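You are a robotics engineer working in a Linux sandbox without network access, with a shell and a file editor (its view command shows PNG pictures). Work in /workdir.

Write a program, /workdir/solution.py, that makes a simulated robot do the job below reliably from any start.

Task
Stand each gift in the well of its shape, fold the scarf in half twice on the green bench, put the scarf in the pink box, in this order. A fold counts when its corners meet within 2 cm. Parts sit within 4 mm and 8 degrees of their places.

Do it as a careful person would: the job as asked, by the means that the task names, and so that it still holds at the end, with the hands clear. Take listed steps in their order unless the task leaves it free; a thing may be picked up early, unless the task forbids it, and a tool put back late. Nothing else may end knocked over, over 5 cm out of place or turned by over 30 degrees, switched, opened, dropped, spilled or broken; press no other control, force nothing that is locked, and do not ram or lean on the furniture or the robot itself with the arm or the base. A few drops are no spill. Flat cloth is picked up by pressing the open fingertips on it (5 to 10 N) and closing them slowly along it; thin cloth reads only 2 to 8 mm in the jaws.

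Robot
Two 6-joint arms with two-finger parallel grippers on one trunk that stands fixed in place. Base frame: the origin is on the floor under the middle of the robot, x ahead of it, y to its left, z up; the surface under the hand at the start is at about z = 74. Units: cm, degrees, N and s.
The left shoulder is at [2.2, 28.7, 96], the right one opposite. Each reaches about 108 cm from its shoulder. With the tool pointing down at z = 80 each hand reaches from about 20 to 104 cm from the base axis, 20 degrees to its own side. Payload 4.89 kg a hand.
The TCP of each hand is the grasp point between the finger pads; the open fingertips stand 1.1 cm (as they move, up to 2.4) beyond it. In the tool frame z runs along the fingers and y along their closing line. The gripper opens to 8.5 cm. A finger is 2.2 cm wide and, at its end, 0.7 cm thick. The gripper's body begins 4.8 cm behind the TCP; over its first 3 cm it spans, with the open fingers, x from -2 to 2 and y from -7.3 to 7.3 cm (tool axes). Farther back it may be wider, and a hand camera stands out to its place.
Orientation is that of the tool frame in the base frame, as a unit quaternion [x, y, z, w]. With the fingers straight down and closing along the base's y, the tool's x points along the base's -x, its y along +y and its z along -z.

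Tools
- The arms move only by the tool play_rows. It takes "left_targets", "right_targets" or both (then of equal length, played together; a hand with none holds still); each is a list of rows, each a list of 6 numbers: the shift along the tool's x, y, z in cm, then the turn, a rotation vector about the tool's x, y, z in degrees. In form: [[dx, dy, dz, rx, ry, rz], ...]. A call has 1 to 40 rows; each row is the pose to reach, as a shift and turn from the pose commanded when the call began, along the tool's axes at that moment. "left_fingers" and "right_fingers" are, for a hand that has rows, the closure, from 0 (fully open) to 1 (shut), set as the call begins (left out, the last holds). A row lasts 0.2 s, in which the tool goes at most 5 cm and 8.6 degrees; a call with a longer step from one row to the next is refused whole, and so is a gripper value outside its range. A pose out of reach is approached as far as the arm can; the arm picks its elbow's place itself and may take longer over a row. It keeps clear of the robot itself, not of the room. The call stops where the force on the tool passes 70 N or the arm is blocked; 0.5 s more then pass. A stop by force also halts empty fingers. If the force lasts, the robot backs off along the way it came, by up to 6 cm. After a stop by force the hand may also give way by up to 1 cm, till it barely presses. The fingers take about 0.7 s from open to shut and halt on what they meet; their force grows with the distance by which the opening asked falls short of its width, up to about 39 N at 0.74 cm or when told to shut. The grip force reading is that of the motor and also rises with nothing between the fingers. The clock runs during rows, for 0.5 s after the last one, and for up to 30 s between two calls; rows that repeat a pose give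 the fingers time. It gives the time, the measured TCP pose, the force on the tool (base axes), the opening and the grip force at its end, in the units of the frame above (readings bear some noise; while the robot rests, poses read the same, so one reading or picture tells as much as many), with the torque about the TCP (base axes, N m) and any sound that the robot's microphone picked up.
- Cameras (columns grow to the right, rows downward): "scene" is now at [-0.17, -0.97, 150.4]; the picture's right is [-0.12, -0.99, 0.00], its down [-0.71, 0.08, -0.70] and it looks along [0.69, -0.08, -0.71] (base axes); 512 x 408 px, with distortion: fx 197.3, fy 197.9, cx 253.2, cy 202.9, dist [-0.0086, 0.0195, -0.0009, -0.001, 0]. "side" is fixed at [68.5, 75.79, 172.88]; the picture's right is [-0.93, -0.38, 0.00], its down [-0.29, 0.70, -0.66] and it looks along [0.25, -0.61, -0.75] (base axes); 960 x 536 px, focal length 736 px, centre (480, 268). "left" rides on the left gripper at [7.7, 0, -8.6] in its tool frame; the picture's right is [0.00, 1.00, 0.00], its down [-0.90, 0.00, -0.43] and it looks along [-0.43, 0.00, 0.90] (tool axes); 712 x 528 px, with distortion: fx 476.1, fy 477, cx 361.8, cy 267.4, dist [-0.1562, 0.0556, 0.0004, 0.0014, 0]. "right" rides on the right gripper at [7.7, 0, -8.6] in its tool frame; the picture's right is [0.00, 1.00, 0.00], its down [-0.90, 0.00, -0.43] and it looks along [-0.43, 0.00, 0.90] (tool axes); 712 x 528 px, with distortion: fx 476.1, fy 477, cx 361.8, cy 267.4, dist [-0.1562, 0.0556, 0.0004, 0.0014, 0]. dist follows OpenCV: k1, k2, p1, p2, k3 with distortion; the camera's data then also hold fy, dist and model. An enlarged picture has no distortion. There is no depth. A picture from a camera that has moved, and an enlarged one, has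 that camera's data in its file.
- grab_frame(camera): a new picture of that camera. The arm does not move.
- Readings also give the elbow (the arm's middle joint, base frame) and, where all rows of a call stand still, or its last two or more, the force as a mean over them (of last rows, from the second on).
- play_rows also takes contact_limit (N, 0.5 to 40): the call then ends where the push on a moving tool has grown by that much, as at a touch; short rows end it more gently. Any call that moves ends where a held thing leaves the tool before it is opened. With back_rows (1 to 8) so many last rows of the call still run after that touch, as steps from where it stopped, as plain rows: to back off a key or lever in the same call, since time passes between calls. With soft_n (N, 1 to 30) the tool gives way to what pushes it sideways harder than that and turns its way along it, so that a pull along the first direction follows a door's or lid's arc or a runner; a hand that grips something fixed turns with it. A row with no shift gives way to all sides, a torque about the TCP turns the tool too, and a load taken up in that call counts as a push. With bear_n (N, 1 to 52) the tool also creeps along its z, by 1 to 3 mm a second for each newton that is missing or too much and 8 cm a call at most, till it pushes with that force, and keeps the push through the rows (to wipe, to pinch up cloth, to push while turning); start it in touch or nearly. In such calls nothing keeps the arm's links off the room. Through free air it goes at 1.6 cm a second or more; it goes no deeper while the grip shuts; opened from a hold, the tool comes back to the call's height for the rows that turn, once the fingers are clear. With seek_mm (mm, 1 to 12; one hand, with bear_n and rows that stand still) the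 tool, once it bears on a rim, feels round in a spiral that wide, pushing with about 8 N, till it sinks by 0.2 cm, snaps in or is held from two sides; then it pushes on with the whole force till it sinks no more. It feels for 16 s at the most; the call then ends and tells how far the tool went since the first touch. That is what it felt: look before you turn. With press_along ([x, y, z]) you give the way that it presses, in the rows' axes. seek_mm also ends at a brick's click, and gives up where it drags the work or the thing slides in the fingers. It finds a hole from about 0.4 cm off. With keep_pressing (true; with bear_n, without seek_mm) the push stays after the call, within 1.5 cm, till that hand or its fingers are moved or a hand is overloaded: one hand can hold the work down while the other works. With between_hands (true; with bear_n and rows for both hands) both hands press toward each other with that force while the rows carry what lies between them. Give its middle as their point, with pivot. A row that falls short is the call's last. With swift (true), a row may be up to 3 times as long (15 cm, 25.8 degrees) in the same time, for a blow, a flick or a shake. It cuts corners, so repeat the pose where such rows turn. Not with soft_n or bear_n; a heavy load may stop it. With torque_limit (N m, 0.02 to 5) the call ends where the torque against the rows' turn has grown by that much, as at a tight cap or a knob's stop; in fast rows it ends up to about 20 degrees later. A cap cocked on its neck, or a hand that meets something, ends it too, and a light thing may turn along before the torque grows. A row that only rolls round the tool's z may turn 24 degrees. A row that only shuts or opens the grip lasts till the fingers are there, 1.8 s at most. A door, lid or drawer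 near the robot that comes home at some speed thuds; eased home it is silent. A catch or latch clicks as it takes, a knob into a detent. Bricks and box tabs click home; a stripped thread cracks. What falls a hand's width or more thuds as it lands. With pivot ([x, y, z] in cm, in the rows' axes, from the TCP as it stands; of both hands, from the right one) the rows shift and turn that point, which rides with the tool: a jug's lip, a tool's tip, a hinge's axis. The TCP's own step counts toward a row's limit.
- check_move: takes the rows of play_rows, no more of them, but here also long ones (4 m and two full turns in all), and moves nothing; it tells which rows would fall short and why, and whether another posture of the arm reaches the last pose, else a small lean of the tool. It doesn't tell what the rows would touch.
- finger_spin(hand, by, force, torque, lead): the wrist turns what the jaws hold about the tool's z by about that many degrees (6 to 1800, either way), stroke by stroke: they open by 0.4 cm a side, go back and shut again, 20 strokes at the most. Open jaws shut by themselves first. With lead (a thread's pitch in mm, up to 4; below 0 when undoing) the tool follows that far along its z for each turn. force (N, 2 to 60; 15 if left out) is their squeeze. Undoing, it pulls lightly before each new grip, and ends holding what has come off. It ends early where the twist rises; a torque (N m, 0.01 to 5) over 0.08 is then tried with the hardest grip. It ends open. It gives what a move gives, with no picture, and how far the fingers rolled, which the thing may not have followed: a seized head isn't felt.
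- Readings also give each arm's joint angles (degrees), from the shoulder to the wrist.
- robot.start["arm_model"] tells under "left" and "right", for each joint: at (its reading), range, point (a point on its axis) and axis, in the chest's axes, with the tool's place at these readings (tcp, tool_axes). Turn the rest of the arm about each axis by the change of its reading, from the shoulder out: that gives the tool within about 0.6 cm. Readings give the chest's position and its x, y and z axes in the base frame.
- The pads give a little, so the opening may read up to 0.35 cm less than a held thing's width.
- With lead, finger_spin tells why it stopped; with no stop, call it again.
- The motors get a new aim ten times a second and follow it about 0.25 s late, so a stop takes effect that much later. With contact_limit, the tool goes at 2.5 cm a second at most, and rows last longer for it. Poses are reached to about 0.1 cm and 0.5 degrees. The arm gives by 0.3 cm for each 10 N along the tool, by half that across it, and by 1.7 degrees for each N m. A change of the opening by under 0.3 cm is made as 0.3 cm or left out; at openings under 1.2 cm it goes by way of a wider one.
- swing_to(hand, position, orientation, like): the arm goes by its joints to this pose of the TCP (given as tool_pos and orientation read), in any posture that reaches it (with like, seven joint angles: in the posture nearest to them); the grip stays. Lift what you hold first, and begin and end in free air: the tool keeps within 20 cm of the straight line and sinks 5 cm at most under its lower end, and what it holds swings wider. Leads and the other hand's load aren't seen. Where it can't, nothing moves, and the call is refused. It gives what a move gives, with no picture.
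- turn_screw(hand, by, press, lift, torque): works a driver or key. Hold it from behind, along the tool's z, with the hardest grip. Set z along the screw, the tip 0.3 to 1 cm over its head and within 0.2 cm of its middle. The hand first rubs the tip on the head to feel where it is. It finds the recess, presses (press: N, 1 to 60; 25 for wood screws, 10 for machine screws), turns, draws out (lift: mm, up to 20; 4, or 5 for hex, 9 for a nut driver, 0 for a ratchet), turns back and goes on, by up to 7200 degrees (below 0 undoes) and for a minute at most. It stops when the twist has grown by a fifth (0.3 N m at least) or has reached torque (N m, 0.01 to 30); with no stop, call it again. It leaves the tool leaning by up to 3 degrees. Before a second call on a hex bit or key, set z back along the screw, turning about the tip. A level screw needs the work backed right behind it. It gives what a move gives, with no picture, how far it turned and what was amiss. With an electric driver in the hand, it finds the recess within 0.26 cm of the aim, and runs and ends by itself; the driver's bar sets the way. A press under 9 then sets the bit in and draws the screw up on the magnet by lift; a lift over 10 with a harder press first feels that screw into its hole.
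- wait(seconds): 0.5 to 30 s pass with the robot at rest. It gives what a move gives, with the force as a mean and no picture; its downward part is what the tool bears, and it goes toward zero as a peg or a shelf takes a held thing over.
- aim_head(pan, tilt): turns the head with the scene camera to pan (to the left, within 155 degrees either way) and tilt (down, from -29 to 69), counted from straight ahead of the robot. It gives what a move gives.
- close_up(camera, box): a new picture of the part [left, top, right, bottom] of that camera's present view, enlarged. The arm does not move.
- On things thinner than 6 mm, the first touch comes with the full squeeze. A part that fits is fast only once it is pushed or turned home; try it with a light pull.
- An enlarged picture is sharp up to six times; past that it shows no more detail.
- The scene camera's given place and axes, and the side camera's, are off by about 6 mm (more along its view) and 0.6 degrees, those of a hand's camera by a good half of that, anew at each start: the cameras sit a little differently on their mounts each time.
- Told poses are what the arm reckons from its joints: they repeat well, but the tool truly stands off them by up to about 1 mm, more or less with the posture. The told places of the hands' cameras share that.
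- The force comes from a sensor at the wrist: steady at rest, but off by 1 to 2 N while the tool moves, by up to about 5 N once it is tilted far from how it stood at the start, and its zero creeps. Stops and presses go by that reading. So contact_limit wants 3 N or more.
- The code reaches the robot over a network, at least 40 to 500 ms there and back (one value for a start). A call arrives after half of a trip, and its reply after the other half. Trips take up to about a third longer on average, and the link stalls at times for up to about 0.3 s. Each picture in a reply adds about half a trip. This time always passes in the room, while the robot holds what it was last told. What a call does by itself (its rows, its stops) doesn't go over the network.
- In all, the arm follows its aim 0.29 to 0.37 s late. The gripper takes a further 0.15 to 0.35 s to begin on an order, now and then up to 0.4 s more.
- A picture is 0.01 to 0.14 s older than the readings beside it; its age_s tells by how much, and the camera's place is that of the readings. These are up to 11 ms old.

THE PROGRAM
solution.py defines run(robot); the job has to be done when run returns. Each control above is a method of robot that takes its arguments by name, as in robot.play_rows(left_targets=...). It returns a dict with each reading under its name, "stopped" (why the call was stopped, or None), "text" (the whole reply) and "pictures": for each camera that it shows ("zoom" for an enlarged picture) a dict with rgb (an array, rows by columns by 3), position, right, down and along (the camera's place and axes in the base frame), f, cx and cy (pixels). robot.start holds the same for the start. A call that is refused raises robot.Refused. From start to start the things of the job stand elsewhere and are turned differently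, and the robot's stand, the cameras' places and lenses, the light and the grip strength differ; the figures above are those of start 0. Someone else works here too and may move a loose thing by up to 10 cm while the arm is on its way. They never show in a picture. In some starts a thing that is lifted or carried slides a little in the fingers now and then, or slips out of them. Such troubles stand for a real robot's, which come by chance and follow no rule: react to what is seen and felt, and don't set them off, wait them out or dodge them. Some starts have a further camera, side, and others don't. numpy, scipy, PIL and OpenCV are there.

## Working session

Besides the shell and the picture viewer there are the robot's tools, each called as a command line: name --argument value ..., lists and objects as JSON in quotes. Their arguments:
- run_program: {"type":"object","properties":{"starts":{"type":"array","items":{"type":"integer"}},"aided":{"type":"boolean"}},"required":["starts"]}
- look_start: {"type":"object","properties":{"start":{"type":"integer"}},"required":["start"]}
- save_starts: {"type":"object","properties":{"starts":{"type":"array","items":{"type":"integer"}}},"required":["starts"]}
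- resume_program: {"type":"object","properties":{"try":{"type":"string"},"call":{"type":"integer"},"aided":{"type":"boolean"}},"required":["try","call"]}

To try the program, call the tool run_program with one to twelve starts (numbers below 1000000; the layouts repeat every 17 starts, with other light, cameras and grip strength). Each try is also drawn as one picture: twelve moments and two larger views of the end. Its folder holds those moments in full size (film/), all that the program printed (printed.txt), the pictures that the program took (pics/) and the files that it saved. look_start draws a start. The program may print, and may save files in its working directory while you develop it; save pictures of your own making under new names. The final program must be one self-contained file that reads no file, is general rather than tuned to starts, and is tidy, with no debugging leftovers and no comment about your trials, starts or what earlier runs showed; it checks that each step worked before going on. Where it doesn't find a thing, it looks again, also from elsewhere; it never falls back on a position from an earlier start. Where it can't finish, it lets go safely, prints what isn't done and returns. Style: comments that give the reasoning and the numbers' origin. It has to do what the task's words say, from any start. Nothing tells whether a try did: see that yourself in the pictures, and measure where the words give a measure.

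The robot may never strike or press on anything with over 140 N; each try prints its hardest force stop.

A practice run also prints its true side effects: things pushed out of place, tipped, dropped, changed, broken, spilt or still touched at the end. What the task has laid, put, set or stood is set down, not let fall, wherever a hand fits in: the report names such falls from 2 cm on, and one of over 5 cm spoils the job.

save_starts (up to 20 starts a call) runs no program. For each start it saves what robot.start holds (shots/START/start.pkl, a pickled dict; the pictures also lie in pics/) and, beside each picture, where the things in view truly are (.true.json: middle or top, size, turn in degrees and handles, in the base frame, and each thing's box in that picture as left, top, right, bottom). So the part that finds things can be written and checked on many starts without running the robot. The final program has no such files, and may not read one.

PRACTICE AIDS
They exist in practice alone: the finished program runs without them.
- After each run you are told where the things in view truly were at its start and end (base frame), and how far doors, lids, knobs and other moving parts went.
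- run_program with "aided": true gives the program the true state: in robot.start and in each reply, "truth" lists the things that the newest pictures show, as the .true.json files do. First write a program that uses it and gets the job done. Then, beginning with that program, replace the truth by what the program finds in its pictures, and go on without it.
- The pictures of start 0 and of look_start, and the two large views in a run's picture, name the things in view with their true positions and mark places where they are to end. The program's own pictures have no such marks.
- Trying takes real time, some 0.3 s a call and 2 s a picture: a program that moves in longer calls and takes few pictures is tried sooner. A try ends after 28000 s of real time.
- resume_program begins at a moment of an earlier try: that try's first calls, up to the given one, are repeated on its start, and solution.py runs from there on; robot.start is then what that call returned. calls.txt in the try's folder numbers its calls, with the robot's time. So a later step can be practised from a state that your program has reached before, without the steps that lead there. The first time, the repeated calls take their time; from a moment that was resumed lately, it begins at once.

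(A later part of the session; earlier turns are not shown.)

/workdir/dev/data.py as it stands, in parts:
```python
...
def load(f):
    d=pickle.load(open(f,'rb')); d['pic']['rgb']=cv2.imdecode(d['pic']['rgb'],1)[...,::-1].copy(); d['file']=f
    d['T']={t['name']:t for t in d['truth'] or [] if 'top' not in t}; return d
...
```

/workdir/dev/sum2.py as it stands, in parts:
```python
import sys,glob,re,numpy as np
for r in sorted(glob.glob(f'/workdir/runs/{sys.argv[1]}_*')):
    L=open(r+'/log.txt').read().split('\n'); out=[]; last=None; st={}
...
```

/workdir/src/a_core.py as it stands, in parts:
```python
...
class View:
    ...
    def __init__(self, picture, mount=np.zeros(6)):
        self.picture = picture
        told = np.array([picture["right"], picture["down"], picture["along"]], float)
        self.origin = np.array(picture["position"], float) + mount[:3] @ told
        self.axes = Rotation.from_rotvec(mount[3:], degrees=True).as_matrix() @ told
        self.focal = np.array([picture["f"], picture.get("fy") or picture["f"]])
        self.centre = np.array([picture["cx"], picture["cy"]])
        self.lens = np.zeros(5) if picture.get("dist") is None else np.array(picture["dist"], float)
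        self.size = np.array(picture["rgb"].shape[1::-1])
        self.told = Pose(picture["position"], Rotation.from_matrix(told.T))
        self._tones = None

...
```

run_program --starts '[3009,3010,3011,3012,3013,3014,3015,3016,3017,3018,3019,3020]' --aided false

```text
start 3009: the program ran to its end; ended at 542 s after 335 calls; force stops 0; side effects: none; picture: runs/072_start3009/film.png
truly, at the start (base frame, cm): ring box middle [64.5, -3.8, 75.5], turned -91.0 degrees; scent bottle middle [64.9, -12.4, 76.2], turned -100.0 degrees; pill box middle [63.1, 3.1, 75.2], turned -67.0 degrees; lipstick case middle [59.0, -5.2, 77.2], turned -105.0 degrees; scarf ring middle [64.1, -19.3, 75.2], turned -83.0 degrees; brooch box middle [61.7, -44.4, 75.4], turned 164.0 degrees; locket box middle [78.8, -44.8, 75.3], turned -104.0 degrees; scarf middle [84.3, 24.1, 74.1], its own corners [[65.8, 41.1, 74.0], [66.8, 5.9, 74.0], [102.8, 6.8, 74.0], [101.8, 42.3, 74.0]], 100% lying open; green bench top [92.7, -12.5, 74.0], turned -90.0 degrees; pink box top [84.0, -12.5, 74.4], turned -90.0 degrees; pink box middle [84.0, -18.5, 75.5], turned -90.0 degrees
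truly, at the end (base frame, cm): ring box middle [92.6, -27.9, 76.7], turned -90.0 degrees; scent bottle middle [89.8, -33.4, 77.3], turned 91.0 degrees; pill box middle [86.8, -27.9, 76.4], turned -67.0 degrees; lipstick case middle [84.0, -33.3, 78.4], turned -90.0 degrees; scarf ring middle [81.1, -27.9, 76.4], turned -82.0 degrees; brooch box middle [78.2, -33.3, 76.5], turned 90.0 degrees; locket box middle [75.3, -27.9, 76.5], turned 94.0 degrees; scarf middle [83.8, -12.4, 74.8], its own corners [[91.9, -21.0, 74.5], [91.8, -20.8, 74.5], [91.2, -21.5, 74.5], [91.9, -21.4, 74.4]], 25% lying open; green bench top [92.7, -12.5, 74.0], turned -90.0 degrees; pink box top [84.0, -12.6, 74.4], turned -90.0 degrees; ink pad lid middle [35.0, -66.3, 79.4], turned to -0.0 degrees (shut 0.0, open 175.0); ink pad middle [35.0, -66.4, 78.6], turned 180.0 degrees; folded teal t-shirt middle [78.6, 67.9, 79.2], turned -91.0 degrees; lot card middle [17.0, -67.0, 78.0], turned -176.0 degrees; rubber stamp middle [37.0, -85.0, 81.9], turned -170.0 degrees; folded teal t-shirt middle [79.4, 67.3, 77.1], turned -89.0 degrees
truly, parts that move: ink pad lid turns from 0 (shut) to 175 (open) degrees: -0 at the start, -0 to -0 on the way, -0 at the end
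Trying again, as a move was stopped: stopped in row 14 (right hand): the held thing left the tool; the commanded pose is now the measured one.

start 3010: the program ran to its end; ended at 900 s after 539 calls; force stops 0; side effects: none; picture: runs/072_start3010/film.png
truly, at the start (base frame, cm): ring box middle [62.0, -3.7, 75.5], turned 144.0 degrees; scent bottle middle [60.1, -14.9, 76.2], turned -123.0 degrees; pill box middle [65.7, -15.8, 75.2], turned 114.0 degrees; lipstick case middle [64.2, -24.0, 77.2], turned 21.0 degrees; scarf ring middle [66.7, -38.5, 75.2], turned -24.0 degrees; brooch box middle [78.7, -48.4, 75.4], turned -71.0 degrees; locket box middle [63.7, -32.2, 75.3], turned -20.0 degrees; scarf middle [78.0, 26.6, 74.1], its own corners [[57.7, 41.4, 74.0], [62.6, 6.6, 74.0], [98.3, 11.5, 74.0], [93.3, 46.6, 74.0]], 100% lying open; green bench top [92.7, -12.5, 74.0], turned -90.0 degrees; pink box top [84.0, -12.5, 74.4], turned -90.0 degrees; pink box middle [84.0, -18.5, 75.5], turned -90.0 degrees
truly, at the end (base frame, cm): ring box middle [92.9, -27.9, 76.7], turned 90.0 degrees; scent bottle middle [89.8, -33.4, 77.3], turned -90.0 degrees; pill box middle [86.9, -28.0, 76.4], turned 144.0 degrees; lipstick case middle [84.2, -33.3, 78.4], turned 0.0 degrees; scarf ring middle [81.2, -27.9, 76.4], turned -23.0 degrees; brooch box middle [78.4, -33.3, 76.5], turned -150.0 degrees; locket box middle [75.5, -27.9, 76.5], turned -90.0 degrees; scarf middle [83.9, -12.4, 74.9], its own corners [[91.9, -20.8, 74.4], [91.9, -20.9, 74.5], [91.0, -21.5, 74.5], [91.8, -21.3, 74.4]], 25% lying open; green bench top [92.7, -12.5, 74.0], turned -90.0 degrees; pink box top [84.1, -12.6, 74.4], turned -90.0 degrees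; ink pad lid middle [35.0, -66.3, 79.4], turned to -0.0 degrees (shut 0.0, open 175.0); ink pad middle [35.0, -66.4, 78.6], turned 180.0 degrees; folded teal t-shirt middle [78.6, 67.9, 79.2], turned -91.0 degrees; lot card middle [17.0, -67.0, 78.0], turned -176.0 degrees; folded teal t-shirt middle [79.4, 67.3, 77.1], turned -89.0 degrees; rubber stamp middle [37.0, -85.0, 81.9], turned -170.0 degrees
truly, parts that move: ink pad lid turns from 0 (shut) to 175 (open) degrees: -0 at the start, -0 to -0 on the way, -0 at the end
Trying again, as the ring box is not where it was seen.
Trying again, as a move was stopped: stopped in row 11 (right hand): the held thing left the tool; the commanded pose is now the measured one.
Trying again, as the lipstick case does not sit in its well.
Trying again, as the scent bottle did not go into its well.

start 3011: the program ran to its end; ended at 601 s after 313 calls; force stops 0; side effects: none; picture: runs/072_start3011/film.png
truly, at the start (base frame, cm): ring box middle [65.0, -48.8, 75.5], turned -170.0 degrees; scent bottle middle [80.0, -67.4, 76.2], turned -59.0 degrees; pill box middle [66.0, -25.0, 75.2], turned -168.0 degrees; lipstick case middle [61.2, -33.4, 77.2], turned 146.0 degrees; scarf ring middle [66.1, -18.8, 75.2], turned -141.0 degrees; brooch box middle [64.8, -70.1, 75.4], turned -99.0 degrees; locket box middle [67.5, -59.5, 75.3], turned 179.0 degrees; scarf middle [82.0, 6.3, 74.1], its own corners [[61.7, 21.1, 74.0], [66.6, -13.7, 74.0], [102.3, -8.7, 74.0], [97.3, 26.4, 74.0]], 100% lying open; green bench top [92.7, -32.5, 74.0], turned -90.0 degrees; pink box top [84.0, -32.5, 74.4], turned -90.0 degrees; pink box middle [84.0, -38.5, 75.5], turned -90.0 degrees
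truly, at the end (base frame, cm): ring box middle [92.7, -47.7, 76.7], turned 180.0 degrees; scent bottle middle [89.9, -53.3, 77.3], turned -90.0 degrees; pill box middle [86.9, -47.7, 76.4], turned -172.0 degrees; lipstick case middle [84.0, -53.2, 78.4], turned -180.0 degrees; scarf ring middle [81.0, -47.7, 76.4], turned -141.0 degrees; brooch box middle [78.3, -53.2, 76.5], turned 150.0 degrees; locket box middle [75.3, -47.8, 76.5], turned 89.0 degrees; scarf middle [84.0, -32.6, 74.9], its own corners [[92.1, -41.0, 74.5], [91.9, -40.9, 74.5], [91.7, -41.7, 74.7], [91.8, -41.6, 74.4]], 25% lying open; green bench top [92.7, -32.5, 74.0], turned -90.0 degrees; pink box top [84.0, -32.4, 74.4], turned -90.0 degrees; folded teal t-shirt middle [78.6, 48.0, 79.2], turned -91.0 degrees; folded teal t-shirt middle [79.3, 47.4, 77.1], turned -89.0 degrees; folded teal t-shirt middle [79.2, 47.7, 75.0], turned -89.0 degrees
truly, parts that move: ink pad lid turns from 0 (shut) to 175 (open) degrees: -0 at the start, -0 to -0 on the way, -0 at the end

start 3012: the program ran to its end; ended at 520 s after 331 calls; force stops 0; side effects: none; picture: runs/072_start3012/film.png
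truly, at the start (base frame, cm): ring box middle [68.6, -27.8, 75.5], turned -161.0 degrees; scent bottle middle [68.8, -18.6, 76.2], turned 99.0 degrees; pill box middle [66.8, -12.3, 75.2], turned 74.0 degrees; lipstick case middle [89.1, -63.2, 77.2], turned -77.0 degrees; scarf ring middle [81.7, -55.8, 75.2], turned 116.0 degrees; brooch box middle [76.6, -67.1, 75.4], turned 72.0 degrees; locket box middle [67.1, -51.1, 75.3], turned -157.0 degrees; scarf middle [91.5, 10.9, 74.1], its own corners [[71.7, 26.4, 74.0], [75.4, -8.6, 74.0], [111.3, -4.8, 74.0], [107.5, 30.4, 74.0]], 100% lying open; green bench top [97.8, -27.5, 74.0], turned -90.0 degrees; pink box top [89.0, -27.5, 74.4], turned -90.0 degrees
truly, at the end (base frame, cm): ring box middle [97.5, -42.8, 76.7], turned -180.0 degrees; scent bottle middle [94.8, -48.3, 77.3], turned 90.0 degrees; pill box middle [91.9, -42.8, 76.4], turned 75.0 degrees; lipstick case middle [89.0, -48.3, 78.4], turned -90.0 degrees; scarf ring middle [86.0, -42.9, 76.4], turned 114.0 degrees; brooch box middle [83.2, -48.2, 76.5], turned -29.0 degrees; locket box middle [80.3, -42.9, 76.5], turned 90.0 degrees; scarf middle [88.3, -27.3, 74.9], its own corners [[97.0, -35.6, 74.9], [96.7, -34.9, 74.9], [96.5, -35.7, 75.0], [97.0, -36.0, 74.4]], 25% lying open; green bench top [97.8, -27.5, 74.0], turned -90.0 degrees; pink box top [89.0, -27.5, 74.4], turned -90.0 degrees; ink pad lid middle [40.0, -81.3, 79.4], turned to -0.0 degrees (shut 0.0, open 175.0); ink pad middle [40.0, -81.4, 78.6], turned -180.0 degrees; folded teal t-shirt middle [83.6, 53.0, 79.2], turned -91.0 degrees; folded teal t-shirt middle [84.3, 52.4, 77.1], turned -89.0 degrees; folded teal t-shirt middle [84.2, 52.7, 75.0], turned -89.0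 degrees
truly, parts that move: ink pad lid turns from 0 (shut) to 175 (open) degrees: -0 at the start, -0 to -0 on the way, -0 at the end

start 3013: the program ran to its end; ended at 605 s after 341 calls; force stops 0; side effects: none; picture: runs/072_start3013/film.png
truly, at the start (base frame, cm): ring box middle [65.6, -23.2, 75.5], turned 67.0 degrees; scent bottle middle [67.1, -36.7, 76.2], turned 130.0 degrees; pill box middle [64.3, -13.8, 75.2], turned -26.0 degrees; lipstick case middle [60.9, -54.1, 77.2], turned 68.0 degrees; scarf ring middle [67.7, -56.6, 75.2], turned -68.0 degrees; brooch box middle [62.6, -47.5, 75.4], turned 69.0 degrees; locket box middle [66.1, -30.1, 75.3], turned -21.0 degrees; scarf middle [84.4, 13.3, 74.1], its own corners [[65.1, 29.3, 74.0], [67.8, -5.7, 74.0], [103.7, -3.0, 74.0], [101.0, 32.3, 74.0]], 100% lying open; green bench top [92.7, -22.5, 74.0], turned -90.0 degrees; pink box top [84.0, -22.5, 74.4], turned -90.0 degrees; pink box middle [84.0, -28.5, 75.5], turned -90.0 degrees
truly, at the end (base frame, cm): ring box middle [92.7, -37.8, 76.7], turned 90.0 degrees; scent bottle middle [89.7, -43.2, 77.3], turned -90.0 degrees; pill box middle [86.8, -37.8, 76.4], turned -26.0 degrees; lipstick case middle [83.9, -43.2, 78.4], turned 90.0 degrees; scarf ring middle [81.1, -37.9, 76.4], turned -68.0 degrees; brooch box middle [78.1, -43.2, 76.5], turned -150.0 degrees; locket box middle [75.2, -37.8, 76.5], turned 92.0 degrees; scarf middle [83.5, -22.4, 74.9], its own corners [[92.0, -30.6, 74.4], [91.5, -30.7, 74.5], [91.4, -31.3, 74.6], [92.0, -31.1, 74.4]], 25% lying open; green bench top [92.7, -22.5, 74.0], turned -90.0 degrees; pink box top [84.0, -22.5, 74.4], turned -90.0 degrees; ink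 pad lid middle [35.0, -76.3, 79.4], turned to -0.0 degrees (shut 0.0, open 175.0); ink pad middle [35.0, -76.4, 78.6], turned 180.0 degrees; folded teal t-shirt middle [78.6, 57.9, 79.2], turned -91.0 degrees; folded teal t-shirt middle [79.4, 57.3, 77.1], turned -89.0 degrees; folded teal t-shirt middle [79.2, 57.7, 75.0], turned -89.0 degrees
truly, parts that move: ink pad lid turns from 0 (shut) to 175 (open) degrees: -0 at the start, -0 to -0 on the way, -0 at the end
Trying again, as the jaws do not read the width of the ring box.

start 3014: the program ran to its end; ended at 636 s after 347 calls; force stops 0; side effects: none; picture: runs/072_start3014/film.png
truly, at the start (base frame, cm): ring box middle [66.8, -6.8, 75.5], turned -90.0 degrees; scent bottle middle [64.0, 1.1, 76.2], turned 151.0 degrees; pill box middle [63.1, -13.2, 75.2], turned -101.0 degrees; lipstick case middle [73.5, -41.6, 77.2], turned -36.0 degrees; scarf ring middle [59.8, -5.3, 75.2], turned 21.0 degrees; brooch box middle [63.8, -32.4, 75.4], turned 65.0 degrees; locket box middle [66.8, -24.5, 75.3], turned -112.0 degrees; scarf middle [77.8, 24.3, 74.1], its own corners [[57.8, 39.4, 74.0], [62.1, 4.5, 74.0], [97.8, 8.9, 74.0], [93.5, 44.1, 74.0]], 100% lying open; green bench top [92.7, -12.5, 74.0], turned -90.0 degrees; pink box top [84.0, -12.5, 74.4], turned -90.0 degrees; pink box middle [84.0, -18.5, 75.5], turned -90.0 degrees
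truly, at the end (base frame, cm): ring box middle [92.8, -27.6, 76.7], turned -90.0 degrees; scent bottle middle [89.8, -33.1, 77.3], turned -90.0 degrees; pill box middle [87.0, -27.7, 76.4], turned -99.0 degrees; lipstick case middle [84.1, -33.1, 78.4], turned 0.0 degrees; scarf ring middle [81.2, -27.7, 76.4], turned 6.0 degrees; brooch box middle [78.2, -33.1, 76.5], turned 150.0 degrees; locket box middle [75.3, -27.8, 76.5], turned -88.0 degrees; scarf middle [83.8, -12.7, 74.8], its own corners [[91.7, -21.4, 74.5], [91.9, -21.3, 74.5], [91.4, -21.8, 74.6], [91.9, -21.8, 74.4]], 25% lying open; green bench top [92.7, -12.5, 74.0], turned -90.0 degrees; pink box top [84.0, -12.5, 74.4], turned -90.0 degrees; ink pad lid middle [35.0, -66.3, 79.4], turned to -0.0 degrees (shut 0.0, open 175.0); ink pad middle [35.0, -66.4, 78.6], turned 180.0 degrees; folded teal t-shirt middle [78.6, 67.9, 79.2], turned -91.0 degrees; lot card middle [17.0, -67.0, 78.0], turned -176.0 degrees; folded teal t-shirt middle [79.4, 67.3, 77.1], turned -89.0 degrees; rubber stamp middle [37.0, -85.0, 81.9], turned -170.0 degrees
truly, parts that move: ink pad lid turns from 0 (shut) to 175 (open) degrees: -0 at the start, -0 to -0 on the way, -0 at the end
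Trying again, as a move was stopped: stopped in row 14 (right hand): the held thing left the tool; the commanded pose is now the measured one.

start 3015: the program ran to its end; ended at 509 s after 316 calls; force stops 0; side effects: none; picture: runs/072_start3015/film.png
truly, at the start (base frame, cm): ring box middle [65.3, -10.7, 75.5], turned 174.0 degrees; scent bottle middle [70.2, -31.9, 76.2], turned -101.0 degrees; pill box middle [67.3, 0.8, 75.2], turned -22.0 degrees; lipstick case middle [85.9, -52.0, 77.2], turned -56.0 degrees; scarf ring middle [71.1, -17.8, 75.2], turned -174.0 degrees; brooch box middle [69.2, -24.6, 75.4], turned -159.0 degrees; locket box middle [71.6, -12.8, 75.3], turned 158.0 degrees; scarf middle [90.9, 19.1, 74.1], its own corners [[72.3, 35.9, 74.0], [73.5, 0.8, 74.0], [109.5, 2.0, 74.0], [108.3, 37.4, 74.0]], 100% lying open; green bench top [97.7, -17.5, 74.0], turned -90.0 degrees; pink box top [89.0, -17.5, 74.4], turned -90.0 degrees; pink box middle [89.0, -23.5, 75.5], turned -90.0 degrees
truly, at the end (base frame, cm): ring box middle [97.6, -32.8, 76.7], turned 180.0 degrees; scent bottle middle [94.7, -38.4, 77.3], turned 90.0 degrees; pill box middle [91.8, -32.9, 76.4], turned -22.0 degrees; lipstick case middle [89.0, -38.3, 78.4], turned -89.0 degrees; scarf ring middle [86.1, -32.9, 76.4], turned 157.0 degrees; brooch box middle [83.1, -38.4, 76.5], turned 90.0 degrees; locket box middle [80.2, -32.8, 76.5], turned 90.0 degrees; scarf middle [88.3, -17.8, 75.0], its own corners [[97.3, -25.6, 74.5], [96.1, -26.1, 74.5], [95.9, -26.8, 74.5], [96.2, -26.7, 74.4]], 24% lying open; green bench top [97.7, -17.5, 74.0], turned -90.0 degrees; pink box top [89.0, -17.6, 74.4], turned -90.0 degrees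; ink pad lid middle [40.0, -71.3, 79.4], turned to -0.0 degrees (shut 0.0, open 175.0); ink pad middle [40.0, -71.4, 78.6], turned 180.0 degrees; lot card middle [22.0, -72.0, 78.0], turned -176.0 degrees; folded teal t-shirt middle [83.6, 62.9, 79.2], turned -91.0 degrees
truly, parts that move: ink pad lid turns from 0 (shut) to 175 (open) degrees: -0 at the start, -0 to -0 on the way, -0 at the end

start 3016: the program ran to its end; ended at 713 s after 379 calls; force stops 0; side effects: none; picture: runs/072_start3016/film.png
truly, at the start (base frame, cm): ring box middle [60.8, -14.6, 75.5], turned -74.0 degrees; scent bottle middle [64.6, -46.4, 76.2], turned 46.0 degrees; pill box middle [64.0, -3.5, 75.2], turned 1.0 degrees; lipstick case middle [75.7, -52.6, 77.2], turned -64.0 degrees; scarf ring middle [66.5, -15.7, 75.2], turned 20.0 degrees; brooch box middle [81.5, -49.6, 75.4], turned -109.0 degrees; locket box middle [59.4, -30.5, 75.3], turned 130.0 degrees; scarf middle [85.1, 19.9, 74.1], its own corners [[66.5, 36.8, 74.0], [67.7, 1.6, 74.0], [103.7, 2.8, 74.0], [102.4, 38.3, 74.0]], 100% lying open; green bench top [92.8, -17.5, 74.0], turned -90.0 degrees; pink box top [84.0, -17.5, 74.4], turned -90.0 degrees; folded teal t-shirt middle [78.6, 63.0, 79.2], turned -91.0 degrees; folded teal t-shirt middle [79.3, 62.4, 77.1], turned -89.0 degrees; pink box middle [84.0, -23.5, 75.5], turned -90.0 degrees; folded teal t-shirt middle [79.2, 62.7, 75.0], turned -89.0 degrees
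truly, at the end (base frame, cm): ring box middle [92.7, -32.7, 76.7], turned -90.0 degrees; scent bottle middle [89.7, -38.2, 77.3], turned -90.0 degrees; pill box middle [86.9, -32.8, 76.4], turned 4.0 degrees; lipstick case middle [84.0, -38.2, 78.4], turned -90.0 degrees; scarf ring middle [81.1, -32.8, 76.4], turned 51.0 degrees; brooch box middle [78.2, -38.2, 76.5], turned 150.0 degrees; locket box middle [75.2, -32.8, 76.5], turned 90.0 degrees; scarf middle [84.0, -17.7, 74.9], its own corners [[92.2, -26.4, 74.5], [91.7, -26.1, 75.0], [91.4, -26.8, 75.0], [92.1, -26.9, 74.4]], 25% lying open; green bench top [92.8, -17.5, 74.0], turned -90.0 degrees; pink box top [84.0, -17.5, 74.4], turned -90.0 degrees; ink pad lid middle [35.0, -71.3, 79.4], turned to -0.0 degrees (shut 0.0, open 175.0); ink pad middle [35.0, -71.4, 78.6], turned -180.0 degrees; folded teal t-shirt middle [78.6, 63.0, 79.2], turned -91.0 degrees; folded teal t-shirt middle [79.3, 62.4, 77.1], turned -89.0 degrees; folded teal t-shirt middle [79.2, 62.7, 75.0], turned -89.0 degrees
truly, parts that move: ink pad lid turns from 0 (shut) to 175 (open) degrees: -0 at the start, -0 to -0 on the way, -0 at the end
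Trying again, as a move was stopped: stopped in row 14 (right hand): the held thing left the tool; the commanded pose is now the measured one.

start 3017: the program ran to its end; ended at 584 s after 328 calls; force stops 0; side effects: none; picture: runs/072_start3017/film.png
truly, at the start (base frame, cm): ring box middle [60.7, -26.5, 75.5], turned -117.0 degrees; scent bottle middle [66.5, -27.3, 76.2], turned -60.0 degrees; pill box middle [68.7, -19.9, 75.2], turned -176.0 degrees; lipstick case middle [66.9, -61.3, 77.2], turned 118.0 degrees; scarf ring middle [68.1, -46.7, 75.2], turned -15.0 degrees; brooch box middle [61.6, -49.8, 75.4], turned 92.0 degrees; locket box middle [63.2, -39.6, 75.3], turned -157.0 degrees; scarf middle [84.9, 6.7, 74.1], its own corners [[64.2, 20.9, 74.0], [70.1, -13.7, 74.0], [105.6, -7.8, 74.0], [99.7, 27.1, 74.0]], 100% lying open; green bench top [92.7, -32.5, 74.0], turned -90.0 degrees; pink box top [84.0, -32.5, 74.4], turned -90.0 degrees; pink box middle [84.0, -38.5, 75.5], turned -90.0 degrees
truly, at the end (base frame, cm): ring box middle [92.8, -47.9, 76.7], turned -90.0 degrees; scent bottle middle [89.8, -53.1, 77.3], turned 90.0 degrees; pill box middle [86.9, -47.9, 76.4], turned -176.0 degrees; lipstick case middle [84.0, -53.3, 78.4], turned 90.0 degrees; scarf ring middle [81.2, -47.9, 76.4], turned -22.0 degrees; brooch box middle [78.1, -53.3, 76.5], turned -150.0 degrees; locket box middle [75.3, -47.8, 76.5], turned -94.0 degrees; scarf middle [83.7, -32.6, 74.8], its own corners [[91.8, -41.1, 74.5], [91.7, -41.1, 74.5], [91.6, -41.6, 75.0], [91.8, -41.3, 74.4]], 25% lying open; green bench top [92.7, -32.5, 74.0], turned -90.0 degrees; pink box top [84.0, -32.5, 74.4], turned -90.0 degrees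; folded teal t-shirt middle [78.6, 47.9, 79.2], turned -91.0 degrees; folded teal t-shirt middle [79.4, 47.3, 77.1], turned -89.0 degrees; folded teal t-shirt middle [79.2, 47.7, 75.0], turned -89.0 degrees
truly, parts that move: ink pad lid turns from 0 (shut) to 175 (open) degrees: -0 at the start, -0 to -0 on the way, -0 at the end

start 3018: the program ran to its end; ended at 772 s after 457 calls; force stops 0; side effects: none; picture: runs/072_start3018/film.png
truly, at the start (base frame, cm): ring box middle [64.4, -18.1, 75.5], turned 174.0 degrees; scent bottle middle [62.9, -38.3, 76.2], turned -13.0 degrees; pill box middle [60.9, -6.5, 75.2], turned 173.0 degrees; lipstick case middle [61.5, -26.1, 77.2], turned 100.0 degrees; scarf ring middle [65.7, -13.0, 75.2], turned 19.0 degrees; brooch box middle [74.0, -57.5, 75.4], turned -96.0 degrees; locket box middle [67.9, -24.7, 75.3], turned -169.0 degrees; scarf middle [85.7, 11.8, 74.1], its own corners [[65.5, 26.7, 74.0], [70.2, -8.1, 74.0], [105.9, -3.4, 74.0], [101.2, 31.7, 74.0]], 100% lying open; green bench top [92.7, -22.5, 74.0], turned -90.0 degrees; pink box top [84.0, -22.5, 74.4], turned -90.0 degrees; pink box middle [84.0, -28.5, 75.5], turned -90.0 degrees
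truly, at the end (base frame, cm): ring box middle [92.7, -37.9, 76.7], turned 90.0 degrees; scent bottle middle [89.9, -43.3, 77.3], turned -89.0 degrees; pill box middle [86.8, -37.9, 76.4], turned 173.0 degrees; lipstick case middle [83.9, -43.3, 78.4], turned 90.0 degrees; scarf ring middle [81.1, -37.9, 76.4], turned 22.0 degrees; brooch box middle [78.2, -43.2, 76.5], turned 90.0 degrees; locket box middle [75.3, -37.8, 76.5], turned 92.0 degrees; scarf middle [83.7, -22.4, 74.9], its own corners [[92.0, -30.7, 74.4], [91.6, -30.7, 75.1], [91.6, -31.0, 75.1], [90.6, -31.7, 74.4]], 24% lying open; green bench top [92.7, -22.5, 74.0], turned -90.0 degrees; pink box top [84.0, -22.6, 74.4], turned -90.0 degrees; ink pad lid middle [35.0, -76.3, 79.4], turned to -0.0 degrees (shut 0.0, open 175.0); ink pad middle [35.0, -76.4, 78.6], turned 180.0 degrees; folded teal t-shirt middle [78.6, 57.9, 79.2], turned -91.0 degrees; folded teal t-shirt middle [79.4, 57.3, 77.1], turned -89.0 degrees; folded teal t-shirt middle [79.2, 57.7, 75.0], turned -89.0 degrees
truly, parts that move: ink pad lid turns from 0 (shut) to 175 (open) degrees: -0 at the start, -0 to -0 on the way, -0 at the end
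Trying again, as a move was stopped: stopped in row 11 (right hand): the held thing left the tool; the commanded pose is now the measured one.
Trying again, as the brooch box did not go into its well.
Trying again, as the jaws do not read the width of the brooch box.

start 3019: the program ran to its end; ended at 515 s after 318 calls; force stops 0; side effects: none; picture: runs/072_start3019/film.png
truly, at the start (base frame, cm): ring box middle [61.2, -0.5, 75.5], turned 143.0 degrees; scent bottle middle [61.1, -33.9, 76.2], turned -116.0 degrees; pill box middle [64.8, -16.1, 75.2], turned -84.0 degrees; lipstick case middle [84.1, -49.4, 77.2], turned -84.0 degrees; scarf ring middle [65.1, -22.4, 75.2], turned -97.0 degrees; brooch box middle [73.0, -52.2, 75.4], turned -157.0 degrees; locket box middle [67.2, -31.1, 75.3], turned -58.0 degrees; scarf middle [85.4, 20.4, 74.1], its own corners [[65.2, 35.3, 74.0], [69.9, 0.5, 74.0], [105.6, 5.2, 74.0], [100.9, 40.3, 74.0]], 100% lying open; green bench top [92.7, -17.5, 74.0], turned -90.0 degrees; pink box top [84.0, -17.5, 74.4], turned -90.0 degrees; pink box middle [84.0, -23.5, 75.5], turned -90.0 degrees
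truly, at the end (base frame, cm): ring box middle [92.8, -32.8, 76.7], turned 180.0 degrees; scent bottle middle [89.9, -38.3, 77.3], turned 90.0 degrees; pill box middle [86.8, -32.8, 76.4], turned -84.0 degrees; lipstick case middle [83.9, -38.3, 78.4], turned -90.0 degrees; scarf ring middle [81.1, -32.9, 76.4], turned -97.0 degrees; brooch box middle [78.3, -38.2, 76.5], turned 90.0 degrees; locket box middle [75.3, -32.8, 76.5], turned -87.0 degrees; scarf middle [69.7, 15.5, 74.5], its own corners [[77.4, 5.8, 74.0], [76.2, 6.0, 74.9], [73.8, 6.4, 74.1], [79.0, 10.7, 74.0]], 27% lying open; green bench top [92.7, -17.5, 74.0], turned -90.0 degrees; pink box top [84.0, -17.5, 74.4], turned -90.0 degrees; ink pad lid middle [35.0, -71.3, 79.4], turned to -0.0 degrees (shut 0.0, open 175.0); ink pad middle [35.0, -71.4, 78.6], turned 180.0 degrees; folded teal t-shirt middle [78.6, 62.9, 79.2], turned -91.0 degrees; folded teal t-shirt middle [79.4, 62.3, 77.1], turned -89.0 degrees; folded teal t-shirt middle [79.2, 62.7, 75.0], turned -89.0 degrees
truly, parts that move: ink pad lid turns from 0 (shut) to 175 (open) degrees: -0 at the start, -0 to -0 on the way, -0 at the end
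Not done: the second fold, putting the scarf in the box. Reason: the corners of the second fold do not meet.

start 3020: the program ran to its end; ended at 532 s after 322 calls; force stops 0; side effects: none; picture: runs/072_start3020/film.png
truly, at the start (base frame, cm): ring box middle [68.0, -0.1, 75.5], turned 142.0 degrees; scent bottle middle [61.1, -19.2, 76.2], turned -167.0 degrees; pill box middle [61.9, 0.2, 75.2], turned 5.0 degrees; lipstick case middle [65.5, -32.1, 77.2], turned 15.0 degrees; scarf ring middle [63.2, -12.4, 75.2], turned 40.0 degrees; brooch box middle [63.7, -26.6, 75.4], turned 39.0 degrees; locket box middle [69.8, -51.5, 75.3], turned -26.0 degrees; scarf middle [80.5, 26.1, 74.1], its own corners [[61.0, 41.8, 74.0], [64.2, 6.8, 74.0], [100.0, 10.1, 74.0], [96.8, 45.4, 74.0]], 100% lying open; green bench top [92.7, -12.5, 74.0], turned -90.0 degrees; pink box top [84.0, -12.5, 74.4], turned -90.0 degrees; pink box middle [84.0, -18.5, 75.5], turned -90.0 degrees
truly, at the end (base frame, cm): ring box middle [92.7, -27.8, 76.7], turned -180.0 degrees; scent bottle middle [89.8, -33.2, 77.3], turned -90.0 degrees; pill box middle [86.9, -27.7, 76.4], turned 4.0 degrees; lipstick case middle [83.9, -33.2, 78.4], turned 0.0 degrees; scarf ring middle [81.1, -27.7, 76.4], turned 40.0 degrees; brooch box middle [78.3, -33.3, 76.5], turned 150.0 degrees; locket box middle [75.3, -27.7, 76.5], turned 90.0 degrees; scarf middle [83.7, -12.5, 74.9], its own corners [[92.0, -20.7, 74.5], [92.1, -20.5, 74.5], [91.5, -21.5, 74.5], [92.0, -20.9, 74.4]], 25% lying open; green bench top [92.7, -12.5, 74.0], turned -90.0 degrees; pink box top [84.0, -12.5, 74.4], turned -90.0 degrees; ink pad lid middle [35.0, -66.3, 79.4], turned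 to -0.0 degrees (shut 0.0, open 175.0); ink pad middle [35.0, -66.4, 78.6], turned 180.0 degrees; folded teal t-shirt middle [78.6, 67.9, 79.2], turned -91.0 degrees; lot card middle [17.0, -67.0, 78.0], turned -176.0 degrees; folded teal t-shirt middle [79.4, 67.3, 77.1], turned -89.0 degrees; rubber stamp middle [37.0, -85.0, 81.9], turned -170.0 degrees
truly, parts that move: ink pad lid turns from 0 (shut) to 175 (open) degrees: -0 at the start, -0 to -0 on the way, -0 at the end
```

View /workdir/runs/072_start3019/film.png

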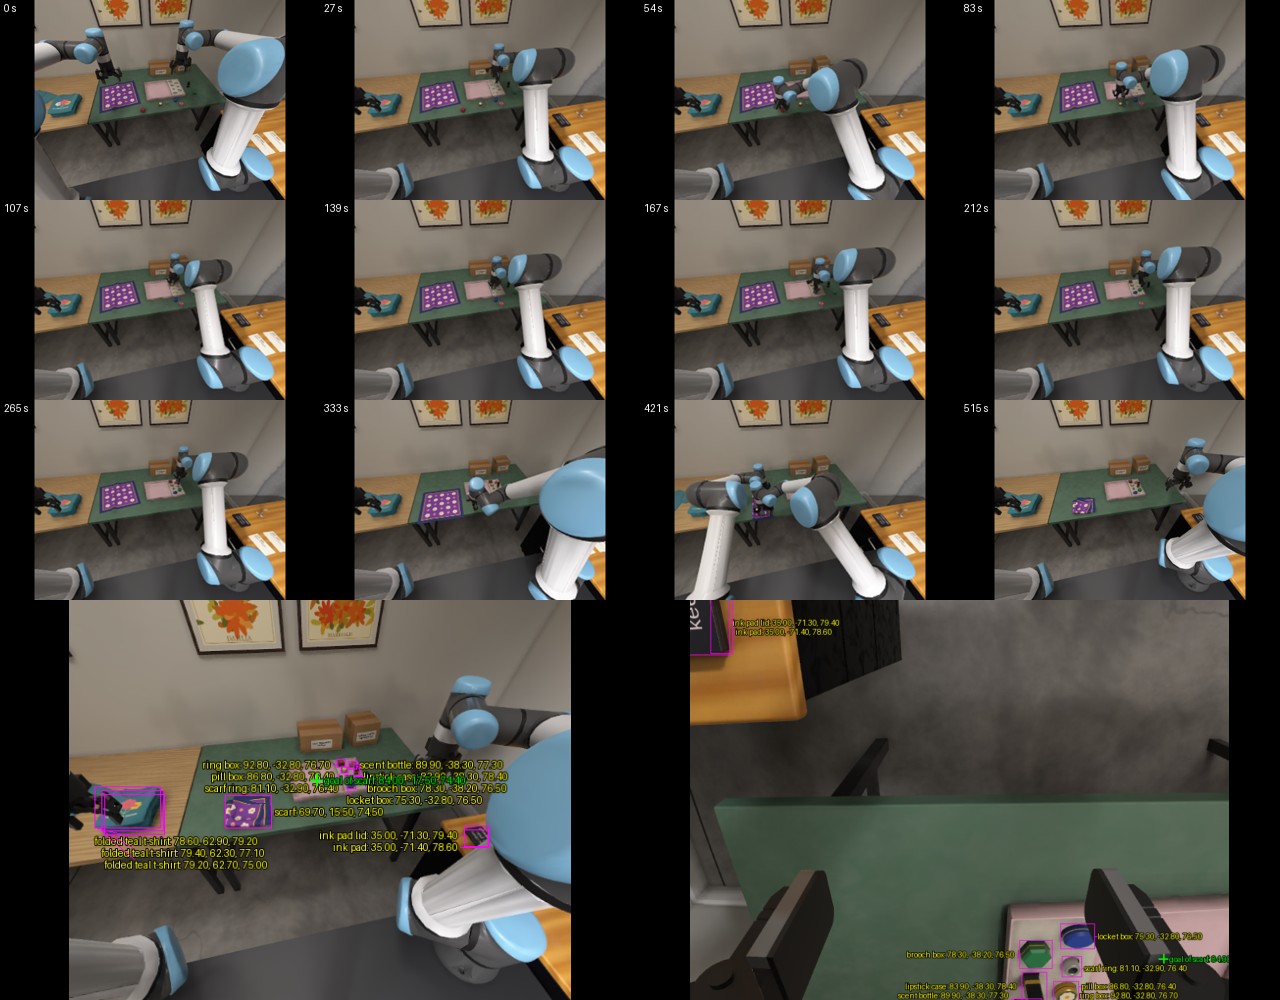

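```bash
cd /workdir; ls runs/072_start3019 runs/072_start3019/pics | tail -40; tail -90 runs/072_start3019/calls.txt | cut -c1-200
```

```text
218_right.json
218_right.png
223_right.json
223_right.png
226_right.json
226_right.png
229_right.json
229_right.png
232_right.json
232_right.png
238_right.json
238_right.png
244_right.json
244_right.png
257_right.json
257_right.png
262_right.json
262_right.png
275_right.json
275_right.png
282_right.json
282_right.png
296_right.json
296_right.png
301_right.json
301_right.png
304_right.json
304_right.png
317_right.json
317_right.png
321_right.json
321_right.png
334_right.json
334_right.png
338_right.json
338_right.png
350_right.json
350_right.png
358_right.json
358_right.png
229 333.2 s play_rows
230 337.0 s play_rows
231 338.7 s play_rows
232 340.5 s play_rows
233 342.5 s play_rows
234 344.1 s play_rows
235 345.7 s play_rows
236 347.5 s play_rows
237 350.4 s play_rows
238 353.6 s play_rows
239 353.7 s grab_frame
240 357.2 s play_rows
241 359.9 s play_rows
242 362.1 s play_rows
243 365.9 s play_rows
244 366.1 s check_move
245 369.9 s play_rows
246 370.1 s grab_frame
247 374.2 s play_rows
248 377.3 s play_rows
249 378.9 s play_rows
250 380.3 s play_rows
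251 382.6 s play_rows
252 384.8 s play_rows
253 390.6 s play_rows
254 392.9 s play_rows
255 397.7 s play_rows
256 397.8 s check_move
257 400.8 s play_rows
258 401.0 s grab_frame
259 401.3 s check_move
260 401.5 s check_move
261 401.7 s check_move
262 403.6 s play_rows
263 403.8 s grab_frame
264 404.1 s check_move
265 406.9 s play_rows
266 407.1 s grab_frame
267 410.4 s play_rows
268 415.4 s play_rows
269 417.1 s play_rows
270 418.5 s play_rows
271 420.6 s play_rows
272 423.0 s play_rows
273 424.6 s play_rows
274 426.8 s play_rows
275 431.6 s play_rows
276 431.8 s check_move
277 434.6 s play_rows
278 434.8 s grab_frame
279 435.1 s check_move
280 435.3 s check_move
281 437.1 s play_rows
282 437.2 s grab_frame
283 440.4 s play_rows
284 445.4 s play_rows
285 447.0 s play_rows
286 448.4 s play_rows
287 450.6 s play_rows
288 452.7 s play_rows
289 454.6 s play_rows
290 456.8 s play_rows
291 461.6 s play_rows
292 461.8 s check_move
293 464.6 s play_rows
294 464.8 s grab_frame
295 465.1 s check_move
296 465.2 s check_move
297 467.1 s play_rows
298 467.2 s grab_frame
299 471.1 s play_rows
300 475.2 s play_rows
301 476.8 s play_rows
302 478.6 s play_rows
303 480.6 s play_rows
304 482.9 s play_rows
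305 484.5 s play_rows
306 486.4 s play_rows
307 489.2 s play_rows
308 492.4 s play_rows
309 492.6 s grab_frame
310 496.3 s play_rows
311 498.9 s play_rows
312 501.2 s play_rows
313 504.8 s play_rows
314 505.0 s check_move
315 508.8 s play_rows
316 509.0 s grab_frame
317 510.7 s play_rows
318 514.9 s play_rows
```

```bash
cd /workdir; cat > dev/mont.py <<'E'
import sys,glob,cv2,numpy as np
r=sys.argv[1]; K=int(sys.argv[2]); skip=int(sys.argv[3]) if len(sys.argv)>3 else 0
fs=sorted(glob.glob(f'/workdir/runs/{r}/pics/*.png')); fs=fs[-K-skip:len(fs)-skip]
ims=[]
for f in fs:
    im=cv2.resize(cv2.imread(f),(534,396)); cv2.putText(im,f.split('/')[-1],(5,20),0,.6,(0,255,255),2); ims.append(im)
while len(ims)%3: ims.append(ims[0]*0)
cv2.imwrite('/workdir/v/a.png',np.vstack([np.hstack(ims[i:i+3]) for i in range(0,len(ims),3)]))
E
python3 dev/mont.py 072_start3019 12
```

```text
(no output)
```

View /workdir/v/a.png

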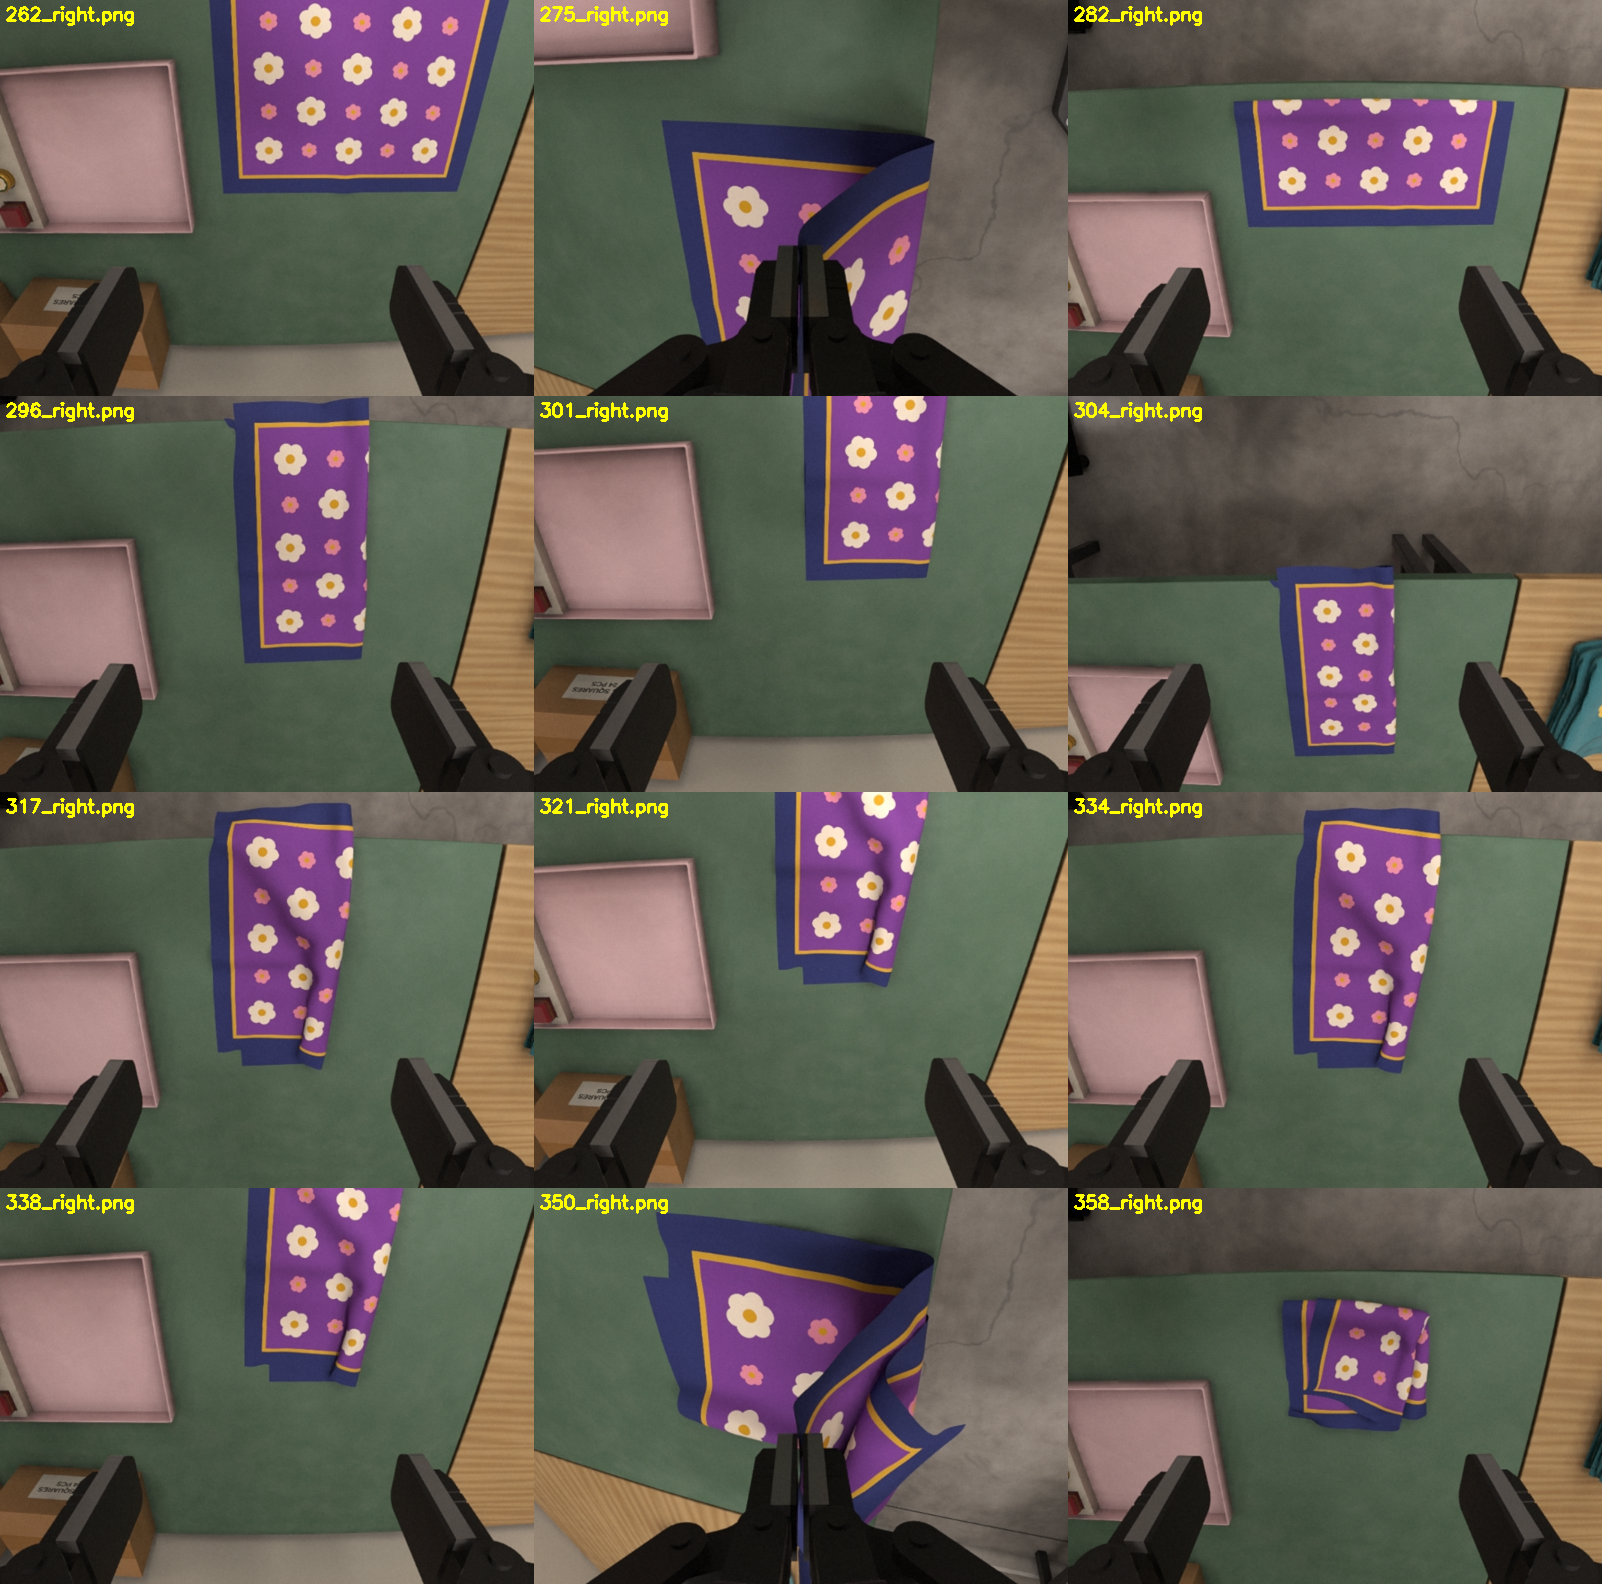

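```bash
cd /workdir; cat > dev/stage.py <<'E'
# pictures by stage: finds the two far-corner pictures (jaws shut) and lists the pictures between them
import sys,glob,json,cv2,numpy as np
def stages(r):
    fs=sorted(glob.glob(r+'/pics/*_right.png')); tops=[]
    for i,f in enumerate(fs):
        j=json.load(open(f[:-3]+'json'))
        if abs(j['right'][1])<.6 and j['position'][1]>-8 and j['position'][2]>92 and i>len(fs)//2: tops.append(i)
    return fs,tops
if __name__=='__main__':
    ims=[]
    for r in sorted(glob.glob(f'/workdir/runs/{sys.argv[1]}_*')):
        fs,tops=stages(r); print(r[-4:],tops,len(fs))
        f=fs[tops[int(sys.argv[2])]+int(sys.argv[3])]
        x0,y0,x1,y1=map(int,sys.argv[4:8]) if len(sys.argv)>4 else (0,0,712,528)
        im=cv2.imread(f)[y0:y1,x0:x1]; im=cv2.resize(im,(400,int(400*im.shape[0]/im.shape[1]))); cv2.putText(im,r[-4:]+' '+f.split('/')[-1][:3],(5,20),0,.6,(0,255,255),2); ims.append(im)
    while len(ims)%4: ims.append(ims[0]*0)
    cv2.imwrite('/workdir/v/a.png',np.vstack([np.hstack(ims[i:i+4]) for i in range(0,len(ims),4)]))
E
cat runs/072_start3019/pics/296_right.json; python3 dev/stage.py 072 0 2 200 0 540 380
```

```text
{"position": [60.21, 12.28, 119.98], "right": [0.0023, 1.0, 0.0008], "down": [0.9128, -0.0024, 0.4083], "along": [0.4083, -0.0001, -0.9128], "f": 476.1, "cx": 361.8, "cy": 267.4, "fy": 477.0, "dist": [-0.1562, 0.0556, 0.0004, 0.0014, 0], "model": "radial", "age_s": 0.049}3009 [50, 54] 59
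3010 [56, 90, 94] 99
3011 [] 54Traceback (most recent call last):
  File "/workdir/dev/stage.py", line 13, in <module>
    f=fs[tops[int(sys.argv[2])]+int(sys.argv[3])]
         ~~~~^^^^^^^^^^^^^^^^^^
IndexError: list index out of range
```

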